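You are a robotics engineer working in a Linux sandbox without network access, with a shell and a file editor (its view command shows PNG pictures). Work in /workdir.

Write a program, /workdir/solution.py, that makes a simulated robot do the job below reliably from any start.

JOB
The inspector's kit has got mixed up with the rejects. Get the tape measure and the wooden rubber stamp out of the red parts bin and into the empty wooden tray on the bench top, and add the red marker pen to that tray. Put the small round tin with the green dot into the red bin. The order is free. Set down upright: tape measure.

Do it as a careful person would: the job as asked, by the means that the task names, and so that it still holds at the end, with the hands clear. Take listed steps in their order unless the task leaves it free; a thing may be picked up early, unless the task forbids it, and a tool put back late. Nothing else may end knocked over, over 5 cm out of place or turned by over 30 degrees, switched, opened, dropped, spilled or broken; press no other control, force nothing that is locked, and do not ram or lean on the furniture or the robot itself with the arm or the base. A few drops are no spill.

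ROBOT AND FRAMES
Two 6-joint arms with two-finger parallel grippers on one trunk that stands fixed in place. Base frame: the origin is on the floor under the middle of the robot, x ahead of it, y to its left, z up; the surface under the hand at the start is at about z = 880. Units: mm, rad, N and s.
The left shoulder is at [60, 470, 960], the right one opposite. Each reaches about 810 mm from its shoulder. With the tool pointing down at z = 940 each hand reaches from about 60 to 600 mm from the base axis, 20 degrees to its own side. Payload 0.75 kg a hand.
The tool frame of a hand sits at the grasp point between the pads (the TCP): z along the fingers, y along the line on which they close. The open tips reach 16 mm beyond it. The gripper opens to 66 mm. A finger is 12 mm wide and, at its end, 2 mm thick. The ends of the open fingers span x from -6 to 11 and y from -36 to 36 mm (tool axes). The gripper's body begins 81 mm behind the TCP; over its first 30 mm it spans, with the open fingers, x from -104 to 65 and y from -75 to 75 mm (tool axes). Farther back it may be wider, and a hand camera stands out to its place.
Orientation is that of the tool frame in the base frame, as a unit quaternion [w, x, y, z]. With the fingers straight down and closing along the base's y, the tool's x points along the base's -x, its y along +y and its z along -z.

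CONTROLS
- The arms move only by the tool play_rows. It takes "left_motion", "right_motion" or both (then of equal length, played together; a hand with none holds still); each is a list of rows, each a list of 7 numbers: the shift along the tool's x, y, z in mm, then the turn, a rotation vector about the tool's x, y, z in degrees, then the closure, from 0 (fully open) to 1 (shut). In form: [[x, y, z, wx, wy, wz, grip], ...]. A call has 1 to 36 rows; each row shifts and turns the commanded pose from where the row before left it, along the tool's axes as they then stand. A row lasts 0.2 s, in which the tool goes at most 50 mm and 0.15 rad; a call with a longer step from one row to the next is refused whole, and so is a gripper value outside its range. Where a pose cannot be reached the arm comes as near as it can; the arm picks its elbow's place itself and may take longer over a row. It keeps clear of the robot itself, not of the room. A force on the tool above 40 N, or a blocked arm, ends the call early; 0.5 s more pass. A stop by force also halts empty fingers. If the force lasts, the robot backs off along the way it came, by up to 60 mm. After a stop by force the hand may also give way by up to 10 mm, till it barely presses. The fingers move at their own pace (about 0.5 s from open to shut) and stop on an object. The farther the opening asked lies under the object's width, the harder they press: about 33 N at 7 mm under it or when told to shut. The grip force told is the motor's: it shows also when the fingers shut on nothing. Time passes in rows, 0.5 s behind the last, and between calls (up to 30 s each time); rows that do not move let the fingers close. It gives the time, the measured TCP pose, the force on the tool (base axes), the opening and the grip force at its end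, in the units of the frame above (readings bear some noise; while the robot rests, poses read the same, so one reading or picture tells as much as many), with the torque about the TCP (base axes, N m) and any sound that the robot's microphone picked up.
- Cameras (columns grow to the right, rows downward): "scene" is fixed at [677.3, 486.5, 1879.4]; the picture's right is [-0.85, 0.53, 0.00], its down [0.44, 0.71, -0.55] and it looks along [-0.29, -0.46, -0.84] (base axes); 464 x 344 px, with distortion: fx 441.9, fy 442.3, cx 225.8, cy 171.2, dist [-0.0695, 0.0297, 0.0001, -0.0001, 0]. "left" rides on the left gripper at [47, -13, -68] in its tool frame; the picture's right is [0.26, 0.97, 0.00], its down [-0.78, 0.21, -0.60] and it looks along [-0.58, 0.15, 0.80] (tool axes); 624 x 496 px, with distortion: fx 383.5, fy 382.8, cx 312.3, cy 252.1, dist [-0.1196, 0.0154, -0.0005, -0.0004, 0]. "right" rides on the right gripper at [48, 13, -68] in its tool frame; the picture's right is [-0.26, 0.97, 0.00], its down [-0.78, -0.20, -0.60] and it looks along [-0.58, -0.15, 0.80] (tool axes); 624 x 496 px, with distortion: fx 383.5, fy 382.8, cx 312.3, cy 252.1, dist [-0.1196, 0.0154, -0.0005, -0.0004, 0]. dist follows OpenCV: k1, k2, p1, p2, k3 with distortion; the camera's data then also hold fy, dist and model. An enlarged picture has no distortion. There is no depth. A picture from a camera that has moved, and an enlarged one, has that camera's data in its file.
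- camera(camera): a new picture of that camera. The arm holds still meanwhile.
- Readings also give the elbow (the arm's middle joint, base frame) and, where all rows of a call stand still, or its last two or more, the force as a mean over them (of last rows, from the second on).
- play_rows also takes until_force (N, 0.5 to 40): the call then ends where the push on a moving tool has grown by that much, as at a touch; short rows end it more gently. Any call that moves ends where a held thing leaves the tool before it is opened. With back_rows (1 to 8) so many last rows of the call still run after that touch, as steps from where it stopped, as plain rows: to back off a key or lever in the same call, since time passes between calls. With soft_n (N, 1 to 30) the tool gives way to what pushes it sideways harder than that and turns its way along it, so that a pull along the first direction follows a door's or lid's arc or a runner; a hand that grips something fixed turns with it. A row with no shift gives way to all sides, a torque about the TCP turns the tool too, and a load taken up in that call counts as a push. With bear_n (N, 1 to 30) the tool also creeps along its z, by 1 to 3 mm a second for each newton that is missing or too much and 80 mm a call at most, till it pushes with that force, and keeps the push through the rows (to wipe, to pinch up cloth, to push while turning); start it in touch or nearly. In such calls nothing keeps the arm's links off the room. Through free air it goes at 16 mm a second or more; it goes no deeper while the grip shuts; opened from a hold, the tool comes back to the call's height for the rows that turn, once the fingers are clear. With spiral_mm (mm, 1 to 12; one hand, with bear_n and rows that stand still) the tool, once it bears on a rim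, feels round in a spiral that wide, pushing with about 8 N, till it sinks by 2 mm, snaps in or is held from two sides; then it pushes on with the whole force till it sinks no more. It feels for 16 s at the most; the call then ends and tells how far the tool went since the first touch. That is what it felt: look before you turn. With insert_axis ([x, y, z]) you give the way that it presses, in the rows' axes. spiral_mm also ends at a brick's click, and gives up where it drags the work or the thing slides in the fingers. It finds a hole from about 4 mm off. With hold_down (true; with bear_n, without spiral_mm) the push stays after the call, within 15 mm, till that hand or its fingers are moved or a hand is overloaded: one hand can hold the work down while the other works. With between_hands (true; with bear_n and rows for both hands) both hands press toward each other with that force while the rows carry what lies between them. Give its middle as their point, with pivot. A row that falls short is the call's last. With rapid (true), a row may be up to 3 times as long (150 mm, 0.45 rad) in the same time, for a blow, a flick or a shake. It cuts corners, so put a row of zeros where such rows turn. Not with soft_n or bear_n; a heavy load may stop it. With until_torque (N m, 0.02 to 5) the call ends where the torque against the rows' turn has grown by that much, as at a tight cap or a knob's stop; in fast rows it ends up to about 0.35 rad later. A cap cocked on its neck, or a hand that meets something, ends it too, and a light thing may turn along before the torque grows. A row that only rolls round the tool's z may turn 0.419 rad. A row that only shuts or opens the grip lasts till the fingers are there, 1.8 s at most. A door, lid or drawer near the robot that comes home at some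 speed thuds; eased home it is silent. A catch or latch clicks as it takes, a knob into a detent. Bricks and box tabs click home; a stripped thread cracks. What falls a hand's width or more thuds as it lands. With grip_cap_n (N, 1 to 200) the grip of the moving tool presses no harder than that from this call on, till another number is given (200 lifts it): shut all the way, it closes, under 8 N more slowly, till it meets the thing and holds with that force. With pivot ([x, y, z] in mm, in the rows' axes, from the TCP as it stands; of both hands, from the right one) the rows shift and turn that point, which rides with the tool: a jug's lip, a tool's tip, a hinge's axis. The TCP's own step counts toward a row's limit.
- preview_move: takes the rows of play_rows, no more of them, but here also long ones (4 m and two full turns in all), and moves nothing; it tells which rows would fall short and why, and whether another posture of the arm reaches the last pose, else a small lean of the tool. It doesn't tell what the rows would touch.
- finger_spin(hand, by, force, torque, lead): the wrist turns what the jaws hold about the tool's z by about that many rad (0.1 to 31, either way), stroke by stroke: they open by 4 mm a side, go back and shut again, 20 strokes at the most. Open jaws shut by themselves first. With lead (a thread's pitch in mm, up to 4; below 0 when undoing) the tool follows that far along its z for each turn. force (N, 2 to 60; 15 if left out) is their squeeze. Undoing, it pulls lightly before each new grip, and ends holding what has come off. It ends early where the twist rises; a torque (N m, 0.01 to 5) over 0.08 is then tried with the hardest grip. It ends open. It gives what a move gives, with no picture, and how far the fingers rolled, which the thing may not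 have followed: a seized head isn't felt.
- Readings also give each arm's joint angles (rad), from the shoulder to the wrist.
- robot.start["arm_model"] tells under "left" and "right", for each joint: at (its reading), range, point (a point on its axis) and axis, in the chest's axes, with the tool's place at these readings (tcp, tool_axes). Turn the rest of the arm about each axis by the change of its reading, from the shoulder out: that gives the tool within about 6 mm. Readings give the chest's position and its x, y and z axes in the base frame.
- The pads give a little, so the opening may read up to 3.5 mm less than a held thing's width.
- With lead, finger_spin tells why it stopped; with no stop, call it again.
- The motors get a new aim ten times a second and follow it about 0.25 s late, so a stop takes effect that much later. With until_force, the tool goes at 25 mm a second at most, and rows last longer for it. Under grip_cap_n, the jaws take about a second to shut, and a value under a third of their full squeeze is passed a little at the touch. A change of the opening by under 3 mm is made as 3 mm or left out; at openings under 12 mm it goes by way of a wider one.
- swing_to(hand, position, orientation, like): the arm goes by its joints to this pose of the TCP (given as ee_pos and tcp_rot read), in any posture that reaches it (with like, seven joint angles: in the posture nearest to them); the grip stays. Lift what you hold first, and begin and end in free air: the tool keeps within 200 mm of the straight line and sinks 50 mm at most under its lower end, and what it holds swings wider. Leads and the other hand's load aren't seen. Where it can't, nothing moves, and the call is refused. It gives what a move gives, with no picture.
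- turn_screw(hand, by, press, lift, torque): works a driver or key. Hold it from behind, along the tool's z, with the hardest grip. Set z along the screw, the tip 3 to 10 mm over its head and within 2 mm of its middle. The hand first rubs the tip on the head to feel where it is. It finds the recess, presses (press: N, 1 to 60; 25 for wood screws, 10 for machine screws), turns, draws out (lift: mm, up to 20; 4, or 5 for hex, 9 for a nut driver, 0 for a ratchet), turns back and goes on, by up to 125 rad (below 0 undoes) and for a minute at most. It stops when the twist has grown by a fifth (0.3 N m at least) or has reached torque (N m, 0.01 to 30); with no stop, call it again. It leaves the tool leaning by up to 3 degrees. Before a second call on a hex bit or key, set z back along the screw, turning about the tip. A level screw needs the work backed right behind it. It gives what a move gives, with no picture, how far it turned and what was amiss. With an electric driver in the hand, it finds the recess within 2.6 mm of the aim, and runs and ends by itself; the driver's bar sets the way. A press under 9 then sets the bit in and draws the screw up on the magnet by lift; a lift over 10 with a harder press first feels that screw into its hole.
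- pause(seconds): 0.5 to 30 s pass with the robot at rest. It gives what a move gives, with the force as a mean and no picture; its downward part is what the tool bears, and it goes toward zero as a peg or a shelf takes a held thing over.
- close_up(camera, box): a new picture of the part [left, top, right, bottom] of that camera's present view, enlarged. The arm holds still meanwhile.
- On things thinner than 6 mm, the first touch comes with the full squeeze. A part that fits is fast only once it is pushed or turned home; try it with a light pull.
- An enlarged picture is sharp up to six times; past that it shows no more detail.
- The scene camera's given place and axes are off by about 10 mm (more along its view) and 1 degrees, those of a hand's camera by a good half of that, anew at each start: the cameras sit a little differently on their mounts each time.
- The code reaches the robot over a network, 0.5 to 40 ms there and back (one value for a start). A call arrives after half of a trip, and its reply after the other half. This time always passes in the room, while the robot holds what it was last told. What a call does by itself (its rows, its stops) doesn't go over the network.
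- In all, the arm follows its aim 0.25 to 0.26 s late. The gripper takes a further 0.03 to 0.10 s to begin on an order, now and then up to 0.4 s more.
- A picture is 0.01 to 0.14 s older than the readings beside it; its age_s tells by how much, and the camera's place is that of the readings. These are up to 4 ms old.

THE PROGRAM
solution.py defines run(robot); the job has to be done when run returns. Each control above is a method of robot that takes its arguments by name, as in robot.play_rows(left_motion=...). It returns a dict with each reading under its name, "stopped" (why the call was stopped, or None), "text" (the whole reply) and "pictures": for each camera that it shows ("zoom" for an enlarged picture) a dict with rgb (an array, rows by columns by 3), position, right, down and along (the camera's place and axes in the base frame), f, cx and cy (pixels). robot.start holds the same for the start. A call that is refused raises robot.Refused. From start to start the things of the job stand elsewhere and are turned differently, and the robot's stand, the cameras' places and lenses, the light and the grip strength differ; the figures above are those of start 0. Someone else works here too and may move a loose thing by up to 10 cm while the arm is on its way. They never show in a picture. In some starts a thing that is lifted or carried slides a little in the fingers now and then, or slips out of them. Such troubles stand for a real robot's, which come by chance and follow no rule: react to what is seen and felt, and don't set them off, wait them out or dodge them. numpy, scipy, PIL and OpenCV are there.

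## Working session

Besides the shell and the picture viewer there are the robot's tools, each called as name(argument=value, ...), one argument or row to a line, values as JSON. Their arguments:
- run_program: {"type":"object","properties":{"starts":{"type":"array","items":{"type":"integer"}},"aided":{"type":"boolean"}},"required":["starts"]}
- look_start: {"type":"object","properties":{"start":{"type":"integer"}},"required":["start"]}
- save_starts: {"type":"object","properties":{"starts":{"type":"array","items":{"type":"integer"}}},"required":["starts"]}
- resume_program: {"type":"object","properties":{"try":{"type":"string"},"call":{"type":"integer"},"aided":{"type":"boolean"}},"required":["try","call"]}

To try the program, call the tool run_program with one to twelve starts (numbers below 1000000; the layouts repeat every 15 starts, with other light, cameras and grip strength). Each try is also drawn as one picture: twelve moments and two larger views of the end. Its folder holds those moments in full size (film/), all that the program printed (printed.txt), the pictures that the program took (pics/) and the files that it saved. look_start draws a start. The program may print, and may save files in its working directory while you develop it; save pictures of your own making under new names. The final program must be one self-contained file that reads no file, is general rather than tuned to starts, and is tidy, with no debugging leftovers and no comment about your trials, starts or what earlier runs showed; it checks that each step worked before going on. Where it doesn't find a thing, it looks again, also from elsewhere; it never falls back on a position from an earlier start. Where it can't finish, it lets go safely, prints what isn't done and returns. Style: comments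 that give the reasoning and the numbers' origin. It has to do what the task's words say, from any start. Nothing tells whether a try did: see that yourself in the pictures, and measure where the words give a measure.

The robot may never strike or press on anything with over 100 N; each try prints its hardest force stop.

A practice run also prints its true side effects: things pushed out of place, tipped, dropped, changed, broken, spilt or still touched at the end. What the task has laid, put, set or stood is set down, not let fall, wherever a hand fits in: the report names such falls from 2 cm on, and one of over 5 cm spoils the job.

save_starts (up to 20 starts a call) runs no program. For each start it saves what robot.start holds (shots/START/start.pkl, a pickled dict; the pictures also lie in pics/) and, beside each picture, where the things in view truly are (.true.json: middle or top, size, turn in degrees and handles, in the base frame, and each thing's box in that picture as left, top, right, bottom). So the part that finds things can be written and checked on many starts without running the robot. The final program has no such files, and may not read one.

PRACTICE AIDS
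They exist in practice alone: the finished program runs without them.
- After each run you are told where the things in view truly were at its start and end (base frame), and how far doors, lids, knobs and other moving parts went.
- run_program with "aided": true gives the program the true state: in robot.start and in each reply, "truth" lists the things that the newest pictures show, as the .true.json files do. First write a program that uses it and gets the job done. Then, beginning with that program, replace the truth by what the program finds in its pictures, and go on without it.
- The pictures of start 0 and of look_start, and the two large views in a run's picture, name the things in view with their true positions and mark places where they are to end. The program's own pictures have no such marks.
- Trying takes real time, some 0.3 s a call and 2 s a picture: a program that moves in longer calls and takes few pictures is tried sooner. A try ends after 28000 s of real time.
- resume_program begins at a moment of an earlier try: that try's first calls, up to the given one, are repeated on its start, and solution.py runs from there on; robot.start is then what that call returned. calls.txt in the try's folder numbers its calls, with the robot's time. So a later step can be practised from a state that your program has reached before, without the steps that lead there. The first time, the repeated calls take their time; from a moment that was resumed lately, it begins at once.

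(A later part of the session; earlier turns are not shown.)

View /workdir/viz/sheet.png

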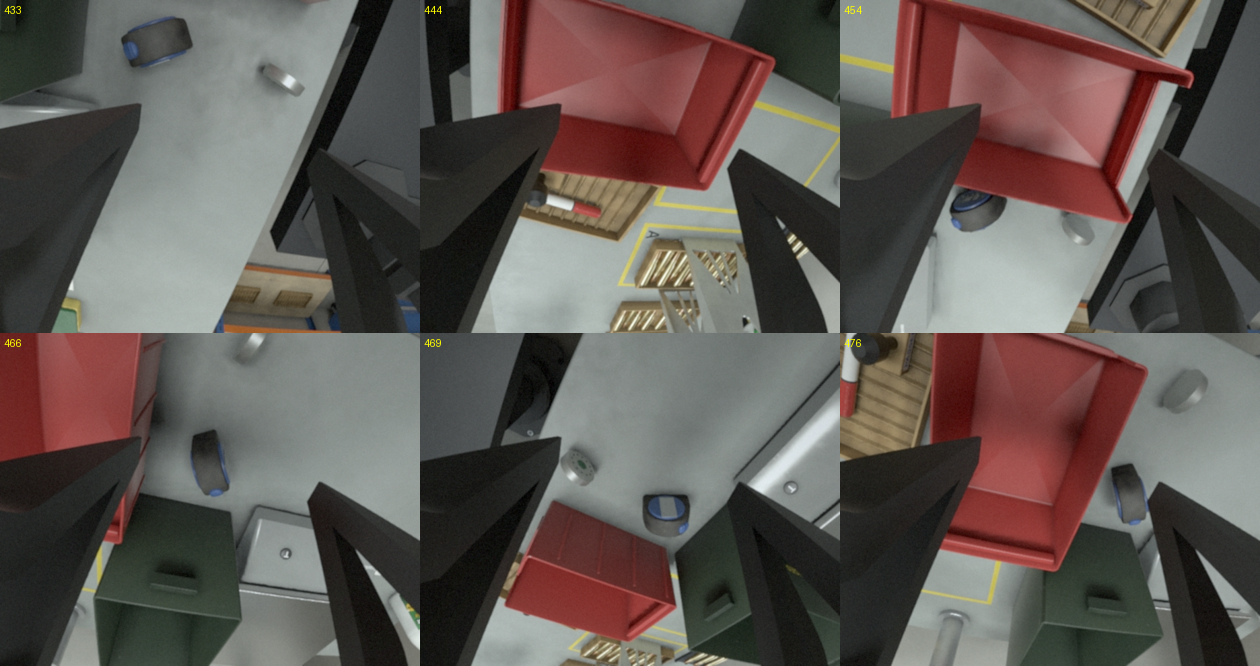

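```bash
cd /workdir; cat src/*.py dev/trace.py dev/stage_rim.py > solution.py; python3 -m py_compile solution.py; cat src/50_plan.py
```

```text
# ---------------------------------------------------------------------------------- planning

ALL_ROUND, LENGTHWISE = np.radians(np.arange(0, 360, 15)), np.array([0, np.pi])
LEANS = np.radians(np.arange(-45, 30, 5))  # beyond +25 degrees the thing is out of the picture
# A thing's width between the pads, and the opening for coming down on it. The holds are poses on
# it, at the pads' middle and with y along the closing line; each has a cost. With a run-up, the
# fingers come down farther from the thing's middle by that share, and then move in.
Grip = namedtuple("Grip", "width opening holds costs run_up")


def plain_grip(width, opening, turns, costs_by_place):
    holds = [flat_pose(*place, turns) for place in costs_by_place]
    costs = np.repeat(list(costs_by_place.values()), len(turns))
    return Grip(width, opening, np.concatenate(holds), costs, 0.0)


# Tall things are held above their middle, so that they hang upright, but deep enough to stay in
# the fingers if they slide. On flat ones the tips stay some 3 mm off the ground.
GRIPS = {
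    "tape": plain_grip(32.0, 58.0, LENGTHWISE, {(0, 0, 35): 0, (0, 0, 39): 4, (0, 0, 49): 60}),
    "stamp": plain_grip(25.5, 50.0, ALL_ROUND, {(0, 0, 46): 0, (0, 0, 52): 10, (0, 0, 58): 14}),
    "pen": plain_grip(16.0, 44.0, LENGTHWISE, {(3, 0, 8): 0, (-25, 0, 8): 4, (35, 0, 8): 4}),
    "tin": plain_grip(52.0, FULL_GAP, ALL_ROUND, {(0, 0, 7.5): 0}),
}
# On its side the tape measure is wider than the hand opens. It is taken at the top or at either
# end, across the longest chord that fits (65 mm), as its rim slants least there: about 15 degrees.
CHORD_GRIP = Grip(65.0, FULL_GAP, np.concatenate([
    pose(about(1, angle), MIDDLES["tape"]) @ flat_pose(0, 0, out, LENGTHWISE + np.pi / 2)
    for angle, out in zip(np.radians([0, 107, -107]), (13.5, 17, 17))]), np.zeros(6), 0.75)
# The pads touch a standing stamp's knob from beside its neck too, but not a lying one's.
KNOB_GRIP = plain_grip(25.5, 50.0, ALL_ROUND, {(0, 0, 60): 0})
# On its rim the tin is taken by its faces.
FACE_GRIP = Grip(14.0, 44.0, pose(about(0, np.pi / 2), MIDDLES["tin"])
                 @ flat_pose(0, 0, 0, LENGTHWISE), np.zeros(2), 0.0)
SLIDES = {"tape": 28.0, "stamp": 28.0, "pen": 12.0, "tin": 12.0}  # any more and it is let go
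# They are searched for in this order: the tape measure's black case could pass for the stamp.
GOALS = {"pen": "tray", "tape": "tray", "stamp": "tray", "tin": "bin"}
# The flat pen goes in before the tall things stand in the way, and the bin is empty when the tin
# comes. Within a stage the order is planned.
STAGES = (("pen",), ("tape", "stamp"), ("tin",))
# Preferred spots in the containers (y toward the left arm), which leave room for the others.
SPOTS = {"pen": (0, -38), "tape": (0, 28), "stamp": (0, 28), "tin": (0, 0)}
LENGTH = np.arange(-90, 91, 12.0)  # places along a container
LEAST_ROOM = 3.0  # the calibrated hand is within about 2 mm of its aim
HOVER = 55.0  # above a grasp, this keeps the tips over every thing's top
RUN_IN = 20.0  # a descent this long has every joint moving against its friction
RELAY_COST = 12.0  # a second grasp is as bad as having only 7 mm of room
Move = namedtuple("Move", "cost name hand grip grasp spot")


def grip_for(name, frame):
    fallen = {"tape": CHORD_GRIP, "stamp": KNOB_GRIP, "tin": FACE_GRIP}
    return fallen.get(name, GRIPS[name]) if abs(frame[2, 2]) < 0.9 else GRIPS[name]


def release_gap(grip):
    return min(grip.width + 16, FULL_GAP)


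def run_up(name, grip, grasps):
    """Where the hand comes down for these grasps, in the thing's frame as they are."""
    outward = apply(grasps, PAD[None])[..., 0, :] - MIDDLES[name]
    return pose(place=grip.run_up * outward) @ grasps


def crowding(room):
    """The cost of passing this near to something: it begins at 16 mm and is steep under 9."""
    cost = (np.maximum(16 - room, 0) / 4) ** 2 + np.maximum(9 - room, 0) ** 2
    return np.where(room < LEAST_ROOM, np.inf, cost)


def strain(hand, tools):
    """A cost that keeps the arm off its limits and the fingers near the vertical."""
    q, reach = inverse(hand, tools)
    cost = (3 * (1 + tools[..., 2, 2]) + (np.maximum(reach - 560, 0) / 17) ** 2
            + (np.maximum(330 - reach, 0) / 30) ** 2 + (np.maximum(0.8 - q[..., 4], 0) / 0.2) ** 2
            + (np.maximum(np.abs(q[..., 5]) - 2.5, 0) / 0.3) ** 2 + 0.05 * np.abs(q[..., 5]))
    return np.where(reachable(hand, tools), cost, np.inf)


def nearer_hand(frame):
    return "left" if frame[1, 3] > 0 else "right"


def upright(frame):
    return pose(place=frame[:3, 3])


def stance_for(name, frame):
    """A thing as it rests in this pose, but along x and with its middle over the origin."""
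    turn = about(2, -yaw_of(frame)) @ frame[:3, :3]
    lowest = (CORNERS[name] @ turn.T)[:, 2].min()
    return pose(turn, -np.r_[(turn @ MIDDLES[name])[:2], lowest])


class Planner:
    """Chooses grasps, set-downs and ways for moving one thing among all the others."""

    CELL, ORIGIN, SIZE = 2.5, np.array([140.0, -680.0, BENCH_Z]), (224, 544, 152)

    def __init__(self, world, name=None):
        """Fills a grid over the bench with the distance to the nearest obstacle, up to 30 mm.
        Floors are left out, as fingertips and things are meant to come close to them."""
        self.world, self.name = world, name
        self.field = np.full(self.SIZE, 30, np.float32)
        obstacles = [(frame, solid) for other, frame in world.last_poses.items()
                     if other != name for solid in SHAPES[other][other in LANDMARKS:]]
        if world.anchor is not None:
            obstacles += [(world.anchor, solid) for solid in EQUIPMENT]
        for frame, solid in obstacles:
            corners = apply(frame, solid.corners)
            low, high = self.cell(corners.min(0) - 30), self.cell(corners.max(0) + 30) + 1
            x, y, z = np.ix_(*(start + self.CELL * np.arange(a, b)
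                               for start, a, b in zip(self.ORIGIN, low, high)))
            gap = reduce(np.maximum, (np.float32(a * x + b * y) + np.float32(c * z + d)
                                      for a, b, c, d in solid.planes @ inv(frame)))
            part = self.field[tuple(map(slice, low, high))]
            np.minimum(part, gap, out=part)

    def cell(self, points):
        cells = ((points - self.ORIGIN) / self.CELL + 0.5).astype(np.int32)
        return np.clip(cells, 0, np.array(self.SIZE) - 1)

    def room(self, frames, points):
        """For each frame, how far the points that ride with it stay from all obstacles."""
        return np.concatenate([
            self.field[tuple(self.cell(apply(batch, points)).T)].min(0)
            for batch in np.split(frames, range(200, len(frames), 200))])

    def hand_room(self, tools, grip, gap):
        """The hand's room on its way straight down to the poses, and while it shuts there."""
        rooms = [self.room(raised(tools, height), hand_points(gap)) for height in (0, 25, 50)]
        rooms += [self.room(tools, finger_points(between))
                  for between in np.arange(grip.width, gap, 12)]
        above_floors = apply(tools, HAND_BODY)[..., 2].min(-1) - BENCH_Z - FLOORS["tray"]
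        return np.min(rooms + [above_floors], axis=0)

    def grasp_room(self, frame, grip, grasps):
        """The hand's room for taking the thing from a pose by these grasps."""
        stations = [grasps, run_up(self.name, grip, grasps)][:2 if grip.run_up else 1]
        return np.min([self.hand_room(frame @ at, grip, grip.opening) for at in stations], axis=0)

    def grasps(self, frame, grip):
        """Tool poses that shut the fingers level on the thing, by hold and lean, and costs."""
        holds = (frame @ grip.holds)[:, None]
        yaws = np.arctan2(-holds[..., 0, 1], holds[..., 1, 1])
        tools = pointing_down(holds[..., :3, 3], yaws, LEANS) @ pose(place=-PAD)
        costs = np.where(np.abs(holds[..., 2, 1]) < 0.05, grip.costs[:, None], np.inf)
        for tried in self.world.tried:  # glare or a blind spot would spoil a like try again
            same_lean = np.abs(tools[..., 2, 0] - tried[2, 0]) < 0.2
            same_turn = tools[..., :3, 1] @ tried[:3, 1] > 0.9
            costs = costs + (distance(tools, tried) < 30) * (4 * same_lean + 4 * same_turn)
        return tools, costs

    def container_spots(self, frame, band=LENGTH):
        """Poses inside its container for the thing taken from a pose, with their costs."""
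        goal = GOALS[self.name]
        container = self.world.last_poses[goal]
        if (SHOULDER["left"] - container[:3, 3]) @ container[:3, 1] < 0:
            container = container @ flat_pose(0, 0, 0, np.pi)
        x, y, yaw = combinations(band, np.arange(-48, 49, 8), ALL_ROUND)
        stance = stance_for(self.name, upright(frame) if self.name == "tape" else frame)
        local = flat_pose(x, y, FLOORS[goal], yaw) @ stance
        inside = (np.abs(apply(local, CORNERS[self.name])[..., :2]) < INSIDE[goal]).all((1, 2))
        spots = container @ local
        cost = np.linalg.norm((np.c_[x, y] - SPOTS[self.name]) * [1, 2], axis=1) / 40
        cost += np.sin(yaw) ** 2 * {"pen": 10, "tape": 3, "stamp": 1, "tin": 0}[self.name]
        # Along a single rib of the tray a thing may lean, which the tape measure must not.
        cost[np.abs(np.cos(yaw)) < 0.3] += {"tape": np.inf, "stamp": 8}.get(self.name, 0)
        # The tray may overhang the bench, and must not be pressed down out there.
        inside &= (inv(self.world.anchor) @ spots)[:, 0, 3] > BENCH_FRONT + 15
        return spots[inside], cost[inside]

    def brink(self, spots, least):
        """The cost of leaving the thing this near to the bench's edge, over which it may topple."""
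        local = apply(inv(self.world.anchor) @ spots, CORNERS[self.name])
        margin = local[..., 0].min(1) - BENCH_FRONT
        return np.where(margin > least, (np.maximum(60 - margin, 0) / 16) ** 2, np.inf)

    def bench_spots(self, frame, hands):
        """Poses on the open bench, with costs that keep them near these arms and off the edge."""
        x, y, yaw = combinations(np.arange(BENCH_FRONT + 35, 100, 15), np.arange(-450, 300, 15),
                                 ALL_ROUND[::2])
        spots = self.world.anchor @ flat_pose(x, y, 0, yaw) @ stance_for(self.name, frame)
        far = np.max([distance(spots, pose(place=SHOULDER[hand])) for hand in hands], axis=0)
        cost = np.maximum(far - 560, 0) / 20 + self.brink(spots, 15)
        free = (cost < np.inf) & (far < (660 if len(hands) > 1 else 450))
        free[free] = [self.world.container_of(self.name, spot) is None for spot in spots[free]]
        if grip_for(self.name, frame) is CHORD_GRIP:  # a hand will lean in from its top
            to_foot = np.arctan2(-spots[:, 1, 2], -spots[:, 0, 2])
            cost += 10 * (1 - np.cos(to_foot))
            for lean in np.radians([25, 45]):
                tools = pointing_down((spots @ CHORD_GRIP.holds[0])[:, :3, 3], to_foot, lean)
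                cost[free] += crowding(self.room(tools[free], hand_points(FULL_GAP)[::4]))
        elif self.name in ("tape", "pen"):  # a hand leans along their length
            cost += 4 * np.cos(yaw_of(spots)) ** 2
        return spots[free], (cost + distance(spots, frame) / 200)[free]

    def best_set_down(self, hand, frame, grip, grasps, costs, spots, spot_costs):
        """The cheapest pair of a grasp and a spot, as (cost, grasp, spot). A long roll of the
        wrist between the two poses costs too, as it swings the thing over in a leaning hand."""
        spot_costs = spot_costs + crowding(np.min(
            [self.room(raised(spots, height), SHELLS[self.name]) for height in (0, 60)], axis=0))
        spots, spot_costs = spots[spot_costs < np.inf], spot_costs[spot_costs < np.inf]
        i, j = combinations(np.flatnonzero(costs < np.inf), np.arange(len(spots)))
        tools = spots[j] @ grasps[i]
        roll = inverse(hand, tools)[0][:, 5] - inverse(hand, frame @ grasps)[0][i, 5]
        base = costs[i] + spot_costs[j] + strain(hand, tools) + roll ** 2 * (1.02 + tools[:, 2, 2])
        bound = base.copy()
        fit = bound < np.inf
        bound[fit] += crowding(self.room(tools[fit], HAND_BODY[::30]))  # quick and too lenient
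        order, best = np.argsort(bound), (np.inf, None, None)
        for batch in np.split(order, range(50, len(order), 50)):
            if not len(batch) or bound[batch[0]] >= best[0]:
                break
            total = base[batch] + crowding(self.hand_room(tools[batch], grip, release_gap(grip)))
            if total.min() < best[0]:
                k = batch[total.argmin()]
                best = total.min(), grasps[i[k]], spots[j[k]]
        return best

    def best_move(self, frame, spots, spot_costs, grip=None):
        """The hand, the grasp and the spot that serve best to move the thing from a pose."""
        grip = grip or grip_for(self.name, frame)
        moves = [Move(np.inf, self.name, None, grip, None, None)]
        tools, hold_costs = self.grasps(frame, grip)
        grasps = inv(frame) @ tools
        for hand in HANDS:
            costs = hold_costs + strain(hand, tools)
            fit = costs < np.inf
            if fit.any():
                costs[fit] += crowding(self.grasp_room(frame, grip, grasps[fit]))
                enough = {"tin": 1, "stamp": 4}.get(self.name)  # of the holds on a round thing
                costs[costs > np.sort(costs, axis=0)[:enough][-1]] = np.inf
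                cost, grasp, spot = self.best_set_down(
                    hand, frame, grip, grasps.reshape(-1, 4, 4), costs.ravel(), spots, spot_costs)
                moves.append(Move(cost, self.name, hand, grip, grasp, spot))
        return min(moves, key=lambda move: move.cost)

    @cached_property
    def relays(self):
        """The best moves to the open bench: to where the other hand can take the thing over, and
        to where the same hand can grip it anew at another lean."""
        frame = self.world.poses[self.name]
        return [self.best_move(frame, *self.bench_spots(frame, hands))
                for hands in (HANDS, [nearer_hand(frame)])]

    def best_route(self, homes):
        """The cost and the moves that take the thing to one of these spots, with their costs,
        directly or by way of the bench."""
        frame = self.world.poses[self.name]
        direct = self.best_move(frame, *homes)
        cost, route = direct.cost, [direct]
        for first in self.relays if cost > RELAY_COST else []:
            if first.cost + RELAY_COST < cost:
                second = self.best_move(first.spot, *homes)
                if first.cost + RELAY_COST + second.cost < cost:
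                    cost, route = first.cost + RELAY_COST + second.cost, [first, second]
        return cost, route

    def best_way_home(self, band=LENGTH):
        return self.best_route(self.container_spots(self.world.poses[self.name], band))

    def best_drag(self):
        """The move that slides the lying tape measure, under the shut fingertips, to where the
        hand has the most room for a chord grip. The tips are aimed 8 mm too low, so that the soft
        arm presses with some 10 N, and they hold better than the ground does."""
        frame, hand = self.world.poses["tape"], hand_points(FULL_GAP)[::4]
        x, y = combinations(*[np.arange(-48, 49, 6)] * 2)
        spots, halfway = (flat_pose(x * share, y * share, 0, 0) @ frame for share in (1, 0.5))
        grasps = inv(frame) @ self.grasps(frame, CHORD_GRIP)[0][:, LEANS > -0.1].reshape(-1, 4, 4)
        rooms = [np.minimum(self.room(spots @ grasp, hand), self.room(spots @ entry, hand))
                 for grasp, entry in zip(grasps, run_up("tape", CHORD_GRIP, grasps))]
        costs = 3 * crowding(np.max(rooms, axis=0)) + self.brink(spots, 0) + np.hypot(x, y) / 20
        costs[self.room(halfway, SHELLS["tape"]) < -2] = np.inf
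        costs[np.hypot(x, y) < 11 * is_leaning(frame)] = np.inf  # it only sinks flat if it slides
        on_top = flat_pose(*middle_of("tape", frame) + [0, 0, 12], ALL_ROUND)
        tips = Grip(0.0, 0.0, inv(frame) @ on_top, np.zeros(len(on_top)), 0.0)
        return self.best_move(frame, spots, costs, tips)

    def way_inland(self, hand, start, points):
        """A level leg away from the bench's front edge, at most as far as the bin's middle, on
        which these points in the tool frame keep 12 mm of room. It may be empty."""
        anchor, legs = self.world.anchor, []
        lengths = np.arange(15, -(inv(anchor) @ start)[0, 3], 15)
        for slant in (0, 0.5, -0.5):
            tools = pose(place=np.outer(lengths, anchor[:3, :2] @ [1, slant])) @ start
            legs.append(list(takewhile(
                lambda tool: reachable(hand, tool) and self.room(tool[None], points) > 12, tools)))
        return max(legs, key=len)

    def way(self, hand, start, end, body, load):
        """The legs from start to end: up, across and down, as low as leaves 22 mm of room.
        Body and load are points in the tool frame; the load may hang lower than it should."""
        best, lowest = (-np.inf, None), max(start[2, 3], end[2, 3])
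        pulls = [0] if len(load) else [0, 100]  # a load has to stay over the bench
        for extra, pull in zip(*combinations(np.arange(0, max(1210 - lowest, 1), 15), pulls)):
            up, down = (shaft(hand, tool, lowest + extra - tool[2, 3]) for tool in (start, end))
            across = path_between(hand, up[-1], down[-1])
            if pull:  # a bow toward the robot, away from the tall equipment
                via = within_reach(hand, pose(place=(-pull, 0, 0)) @ across[len(across) // 2])
                across = path_between(hand, up[-1], via) + path_between(hand, via, down[-1])
            tools = np.array(up[-1:] + across)
            room = self.room(tools, body).min()
            if len(load):
                room = min(room, self.room(tools, load).min(),
                           self.room(raised(tools, -SLIDES[self.name]), load).min() + 12)
            if room > best[0]:
                best = room, (up, across, down[::-1])
            if room >= 22:
                break
        return best[1]


def next_move(world, names):
    """The first move of the cheapest plan for these things; None if none can be moved. Only a
    small part of the tray may be in an arm's reach, and the first thing must not block it for
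    the second, so each order is tried with the first thing in each quarter of the tray."""
    plans = []
    for first in names:
        others = [name for name in names if name != first]
        planner = Planner(world, first)
        for band in np.split(LENGTH, 4 if others else 1):
            plans.append((*planner.best_way_home(band), others))
    best = (np.inf, None)
    for cost, route, others in sorted(plans, key=lambda plan: plan[0]):
        if cost < best[0]:
            supposed = world.supposing(route[0].name, route[-1].spot)
            cost += sum(min(Planner(supposed, name).best_way_home()[0], 1000) for name in others)
            best = min(best, (cost, route[0]), key=lambda plan: plan[0])
    return best[1]


def rescue_move(world):
    """The next move for a tape measure that has toppled, if there is one. It is stood up on the
    bench by a hand that takes it at a lean and rolls half round. From close quarters it is first
    taken out and laid down, and before that slid off the walls if the fingers need room."""
    frame = world.poses["tape"]
    if grip_for("tape", frame) is not CHORD_GRIP:
        return None
    planner = Planner(world, "tape")
    cost, route = planner.best_route(planner.bench_spots(upright(frame), [nearer_hand(frame)]))
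    cost += 10 * RELAY_COST * is_leaning(frame)  # it would slide away from under the fingers
    if cost > 5 * RELAY_COST:
        drag = planner.best_drag()
        if drag.cost < cost and distance(drag.spot, frame) > 10:
            return drag
    return route[0] if cost < np.inf else None
```

run_program(
  starts=[2,5],
  aided=true,
)

```text
start 2: the program ran to its end; ended at 1802 s after 679 calls; force stops 0; side effects: none; picture: runs/053_start2/film.png
truly, at the start (base frame, mm): tape measure middle [380.0, 120.0, 917.0], turned -90.0 degrees; wooden tray top [395.0, -69.0, 884.0], turned 76.0 degrees; rubber stamp middle [465.0, 120.0, 923.0], turned -90.0 degrees; marker pen middle [305.0, -327.0, 889.0], turned -4.0 degrees; green-dot desiccant tin middle [329.0, 369.0, 887.0], turned -78.0 degrees; reject bin top [420.0, 120.0, 884.0], turned -90.0 degrees; reject bin middle [420.0, 120.0, 942.0], turned -90.0 degrees; empty wooden tray middle [395.0, -69.0, 893.0], turned 76.0 degrees; brass cartridge middle [592.0, -510.0, 893.0], turned 3.0 degrees; brass cartridge middle [614.0, -510.0, 893.0], turned 3.0 degrees; right bench drawer middle [399.0, -400.0, 752.0], slid to 0.0 (shut 0.0, open 360.0); brass cartridge middle [635.0, -510.0, 893.0], turned 3.0 degrees; brass cartridge middle [657.0, -510.0, 893.0], turned 3.0 degrees
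truly, at the end (base frame, mm): tape measure middle [380.0, 120.0, 917.0], turned -90.0 degrees; wooden tray top [395.0, -69.0, 884.0], turned 76.0 degrees; rubber stamp middle [469.0, 120.0, 923.0], turned -97.0 degrees; marker pen middle [305.0, -327.0, 889.0], turned -4.0 degrees; green-dot desiccant tin middle [438.0, 158.0, 910.0], turned 91.0 degrees; reject bin top [420.0, 120.0, 884.0], turned -90.0 degrees; bench scale tare button middle [561.0, 420.0, 944.0], slid to -0.0 (shut 0.0, open 2.0); brass cartridge middle [592.0, -510.0, 893.0], turned 3.0 degrees; brass cartridge middle [614.0, -510.0, 893.0], turned 3.0 degrees; reject bin middle [420.0, 120.0, 942.0], turned -90.0 degrees; right bench drawer middle [399.0, -400.0, 752.0], slid to 0.0 (shut 0.0, open 360.0); brass cartridge middle [592.0, -250.0, 897.0], turned 3.0 degrees; brass cartridge middle [635.0, -510.0, 893.0], turned 3.0 degrees; brass cartridge middle [657.0, -510.0, 893.0], turned 3.0 degrees; metal frame middle [700.0, -250.0, 1045.0], turned -90.0 degrees; brass cartridge middle [635.0, -250.0, 897.0], turned 3.0 degrees
truly, parts that move: right bench drawer slides from 0 (shut) to 360 (open) mm: 0 at the start, 0 to 0 on the way, 0 at the end; left bench drawer slides from 0 (shut) to 360 (open) mm: 0 at the start, 0 to 0 on the way, 0 at the end; bench scale tare button slides from 0 (shut) to 2 (open) mm: -0 at the start, -0 to -0 on the way, -0 at the end
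Not done: the marker pen was not seen in its place in the tray.
Not done: the tape measure was not seen in its place in the tray.
Not done: the rubber stamp was not seen in its place in the tray.
Not done: the tin was not seen in its place in the bin.

start 5: the program ran to its end; ended at 1654 s after 632 calls; force stops 0; side effects: none; picture: runs/053_start5/film.png
truly, at the start (base frame, mm): tape measure middle [430.0, 120.0, 917.0], turned -90.0 degrees; wooden tray top [418.0, -54.0, 884.0], turned 95.0 degrees; rubber stamp middle [515.0, 120.0, 923.0], turned -90.0 degrees; marker pen middle [497.0, -292.0, 889.0], turned -57.0 degrees; green-dot desiccant tin middle [374.0, 389.0, 887.0], turned -42.0 degrees; reject bin top [470.0, 120.0, 884.0], turned -90.0 degrees; reject bin middle [470.0, 120.0, 942.0], turned -90.0 degrees; empty wooden tray middle [418.0, -54.0, 893.0], turned 95.0 degrees; brass cartridge middle [642.0, -510.0, 893.0], turned 3.0 degrees; right bench drawer middle [449.0, -400.0, 752.0], slid to 0.0 (shut 0.0, open 360.0)
truly, at the end (base frame, mm): tape measure middle [430.0, 120.0, 917.0], turned -90.0 degrees; wooden tray top [418.0, -54.0, 884.0], turned 95.0 degrees; rubber stamp middle [519.0, 118.0, 923.0], turned -82.0 degrees; marker pen middle [497.0, -292.0, 889.0], turned -57.0 degrees; green-dot desiccant tin middle [488.0, 114.0, 910.0], turned -89.0 degrees; reject bin top [470.0, 120.0, 884.0], turned -90.0 degrees; bench scale tare button middle [611.0, 420.0, 944.0], slid to -0.0 (shut 0.0, open 2.0); brass cartridge middle [642.0, -510.0, 893.0], turned 3.0 degrees; reject bin middle [470.0, 120.0, 942.0], turned -90.0 degrees; right bench drawer middle [449.0, -400.0, 752.0], slid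 to 0.0 (shut 0.0, open 360.0); left bench drawer middle [449.0, 500.0, 752.0], slid to 0.0 (shut 0.0, open 360.0); brass cartridge middle [664.0, -510.0, 893.0], turned 3.0 degrees; brass cartridge middle [642.0, -250.0, 897.0], turned 3.0 degrees; brass cartridge middle [685.0, -510.0, 893.0], turned 3.0 degrees
truly, parts that move: right bench drawer slides from 0 (shut) to 360 (open) mm: 0 at the start, 0 to 0 on the way, 0 at the end; bench scale tare button slides from 0 (shut) to 2 (open) mm: -0 at the start, -0 to -0 on the way, -0 at the end; left bench drawer slides from 0 (shut) to 360 (open) mm: 0 at the start, 0 to 0 on the way, 0 at the end
the tin is not where it was
the tin is not where it was
the tin is not where it was
the tin lies otherwise than planned for
the tin is not where it was
the tin lies otherwise than planned for
Not done: the marker pen was not seen in its place in the tray.
Not done: the tape measure was not seen in its place in the tray.
Not done: the rubber stamp was not seen in its place in the tray.
Not done: the tin was not seen in its place in the bin.
```

```bash
cd /workdir; for r in 053_start2 053_start5; do echo == $r; awk '/STAGED/{f=1} f' runs/$r/trace.txt | grep -E "tin|===|SETBACK" | cut -c1-150 | awk '{k=$0; sub(/^\[[0-9]+\]/,"",k); if(k!=p) print; p=k}' | head -60; done
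```

```text
== 053_start2
[61]    sight tin [433.1 348.1 906. ] 122 tilt 90 q-0.00 s1.00 FOUND q1.02
[61] === PICK tin left cost 63 z7 spot [442.3 159.4 910. ]
[65]    sight tin [433.5 348.2 906. ] 121 tilt 90 q1.41 s1.00 FOUND q1.45
[69]    sight tin [433.6 348.  906. ] 122 tilt 90 q1.12 s1.00 
[70]    TRUTH tin [434.0, 348.0, 905.0] -59.0 90 873.0
[71]    TRUTH tin [432.0, 348.0, 924.0] -62.0 89 893.0 | held-model [ 1.  0. -1.] tilt 91 gap 12.9
[71] === PUT left
[72]    TRUTH tin [433.0, 352.0, 1060.0] -60.0 89 1028.0 | held-model [ 1.  1. -0.] tilt 91 gap 12.9
[73]    TRUTH tin [435.0, 159.0, 1071.0] 88.0 89 1039.0 | held-model [1. 0. 0.] tilt 91 gap 12.7
[74]    TRUTH tin [435.0, 159.0, 1064.0] 91.0 90 1033.0 | held-model [ 1.  1. -0.] tilt 90 gap 12.7
[75]    TRUTH tin [437.0, 161.0, 943.0] 91.0 90 911.0 | held-model [ 2.  1. -0.] tilt 90 gap 12.7
[77]    TRUTH tin [436.0, 160.0, 920.0] 91.0 90 889.0 | held-model [ 2.  0. -0.] tilt 90 gap 12.7
[78]    TRUTH tin [436.0, 159.0, 916.0] 91.0 90 884.0 | held-model [ 2. -0.  0.] tilt 90 gap 12.7
[79]    TRUTH tin [436.0, 159.0, 912.0] 91.0 90 880.0 | held-model [ 2. -0.  0.] tilt 90 gap 12.7
[80]    TRUTH tin [436.0, 159.0, 910.0] 90.0 90 878.0 | held-model [ 2. -0. -0.] tilt 90 gap 12.7
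[81]    TRUTH tin [438.0, 159.0, 909.0] 89.0 89 878.0 | held-model [ 2.  1. -1.] tilt 91 gap 12.7
[82]    TRUTH tin [437.0, 159.0, 909.0] 89.0 90 877.0 | held-model [ 1.  0. -0.] tilt 91 gap 12.7
[83]    TRUTH tin [438.0, 158.0, 910.0] 91.0 90 878.0
[86]    sight tin [435.  162.8 910. ] -91 tilt 90 q0.68 s1.00 FOUND q0.97
[89]    missing tin
[676] === END
== 053_start5
[72]    missing tin
[75]    sight tin [411.  410.9 906. ] -5 tilt 90 q-0.00 s0.00 FOUND q0.84
[75] === PICK tin left cost 66 z7 spot [490.7  81.2 910. ]
[79]    missing tin
[79] SETBACK home_in the tin is not where it was
[82]    missing tin
[85]    sight tin [410.5 410.8 906. ] -3 tilt 90 q0.00 s0.00 FOUND q0.87
[85] === PICK tin left cost 72 z7 spot [490.9  81.1 910. ]
[88]    missing tin
[88] SETBACK home_in the tin is not where it was
[91]    missing tin
[94]    sight tin [410.8 410.4 906. ] -5 tilt 90 q0.00 s0.00 FOUND q0.93
[94] === PICK tin left cost 80 z7 spot [491.  81. 910.]
[97]    missing tin
[97] SETBACK home_in the tin is not where it was
[100]    missing tin
[103]    sight tin [411.7 409.7 906. ] -5 tilt 90 q-0.07 s0.00 FOUND q0.96
[103] === PICK tin left cost 86 z7 spot [478.1  77.4 910. ]
[107]    sight tin [411.8 407.3 906. ] -179 tilt 90 q0.00 s1.00 FOUND q1.03
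[107] SETBACK home_in the tin lies otherwise than planned for
[107] === PICK tin left cost 2 z7 spot [408.2 399.5 906. ]
[110]    missing tin
[110] SETBACK home_in the tin is not where it was
[113]    missing tin
[116]    sight tin [411.6 410.8 906. ] -2 tilt 90 q0.00 s0.00 FOUND q0.97
[116] === PICK tin left cost 89 z7 spot [491.   80.8 910. ]
[119]    sight tin [411.1 408.9 906. ] 174 tilt 90 q0.00 s1.00 FOUND q0.86
[119] SETBACK home_in the tin lies otherwise than planned for
[119] === PICK tin left cost 98 z7 spot [477.   80.7 910. ]
[121]    sight tin [412.2 406.8 906. ] 180 tilt 90 q0.66 s1.00 FOUND q1.09
[123]    sight tin [410.9 407.3 906. ] -178 tilt 90 q1.17 s1.00 FOUND q1.11
[128]    sight tin [412.  407.6 906. ] -178 tilt 90 q1.03 s1.00 FOUND q1.04
[129]    TRUTH tin [418.0, 407.0, 906.0] 3.0 90 872.0
[130]    TRUTH tin [415.0, 408.0, 929.0] 4.0 91 895.0 | held-model [ 6. -1.  1.] tilt 89 gap 13.0
[131]    TRUTH tin [461.0, 408.0, 930.0] 4.0 90 896.0 | held-model [ 6. -0.  0.] tilt 89 gap 13.0
[131] === PUT left
[132]    TRUTH tin [461.0, 409.0, 1061.0] 4.0 91 1027.0 | held-model [ 6. -1.  1.] tilt 89 gap 13.0
[133]    TRUTH tin [490.0, 77.0, 1069.0] -86.0 102 1038.0 | held-model [ 4. -2.  0.] tilt 78 gap 13.0
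[134]    TRUTH tin [491.0, 76.0, 1059.0] -86.0 101 1028.0 | held-model [ 5. -2. -0.] tilt 78 gap 13.0
[135]    TRUTH tin [490.0, 79.0, 943.0] -88.0 91 909.0 | held-model [ 5. -2. -0.] tilt 89 gap 13.0
[137]    TRUTH tin [489.0, 77.0, 928.0] -89.0 90 895.0 | held-model [ 5. -2. -0.] tilt 90 gap 13.0
[138]    TRUTH tin [489.0, 77.0, 925.0] -89.0 90 891.0 | held-model [ 5. -2.  0.] tilt 90 gap 13.0
[139]    TRUTH tin [489.0, 77.0, 919.0] -89.0 90 885.0 | held-model [ 5. -2.  0.] tilt 90 gap 13.0
[140]    TRUTH tin [489.0, 77.0, 913.0] -89.0 90 879.0 | held-model [ 5. -2.  0.] tilt 90 gap 13.0
[141]    TRUTH tin [489.0, 77.0, 911.0] -89.0 90 877.0 | held-model [ 5. -3.  0.] tilt 90 gap 13.0
[142]    TRUTH tin [489.0, 77.0, 910.0] -89.0 91 876.0 | held-model [ 5. -2.  0.] tilt 89 gap 13.0
[143]    TRUTH tin [489.0, 76.0, 910.0] -89.0 91 876.0 | held-model [ 5. -2.  1.] tilt 89 gap 13.0
[144]    TRUTH tin [488.0, 77.0, 911.0] -89.0 91 877.0 | held-model [ 5. -3.  1.] tilt 89 gap 13.0
[145]    TRUTH tin [488.0, 110.0, 910.0] -89.0 90 873.0
[146]    TRUTH tin [488.0, 114.0, 910.0] -89.0 90 874.0
[148]    sight tin [482.6 115.3 910. ] 96 tilt 90 q0.86 s0.59 
[151]    missing tin
[630] === END
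```

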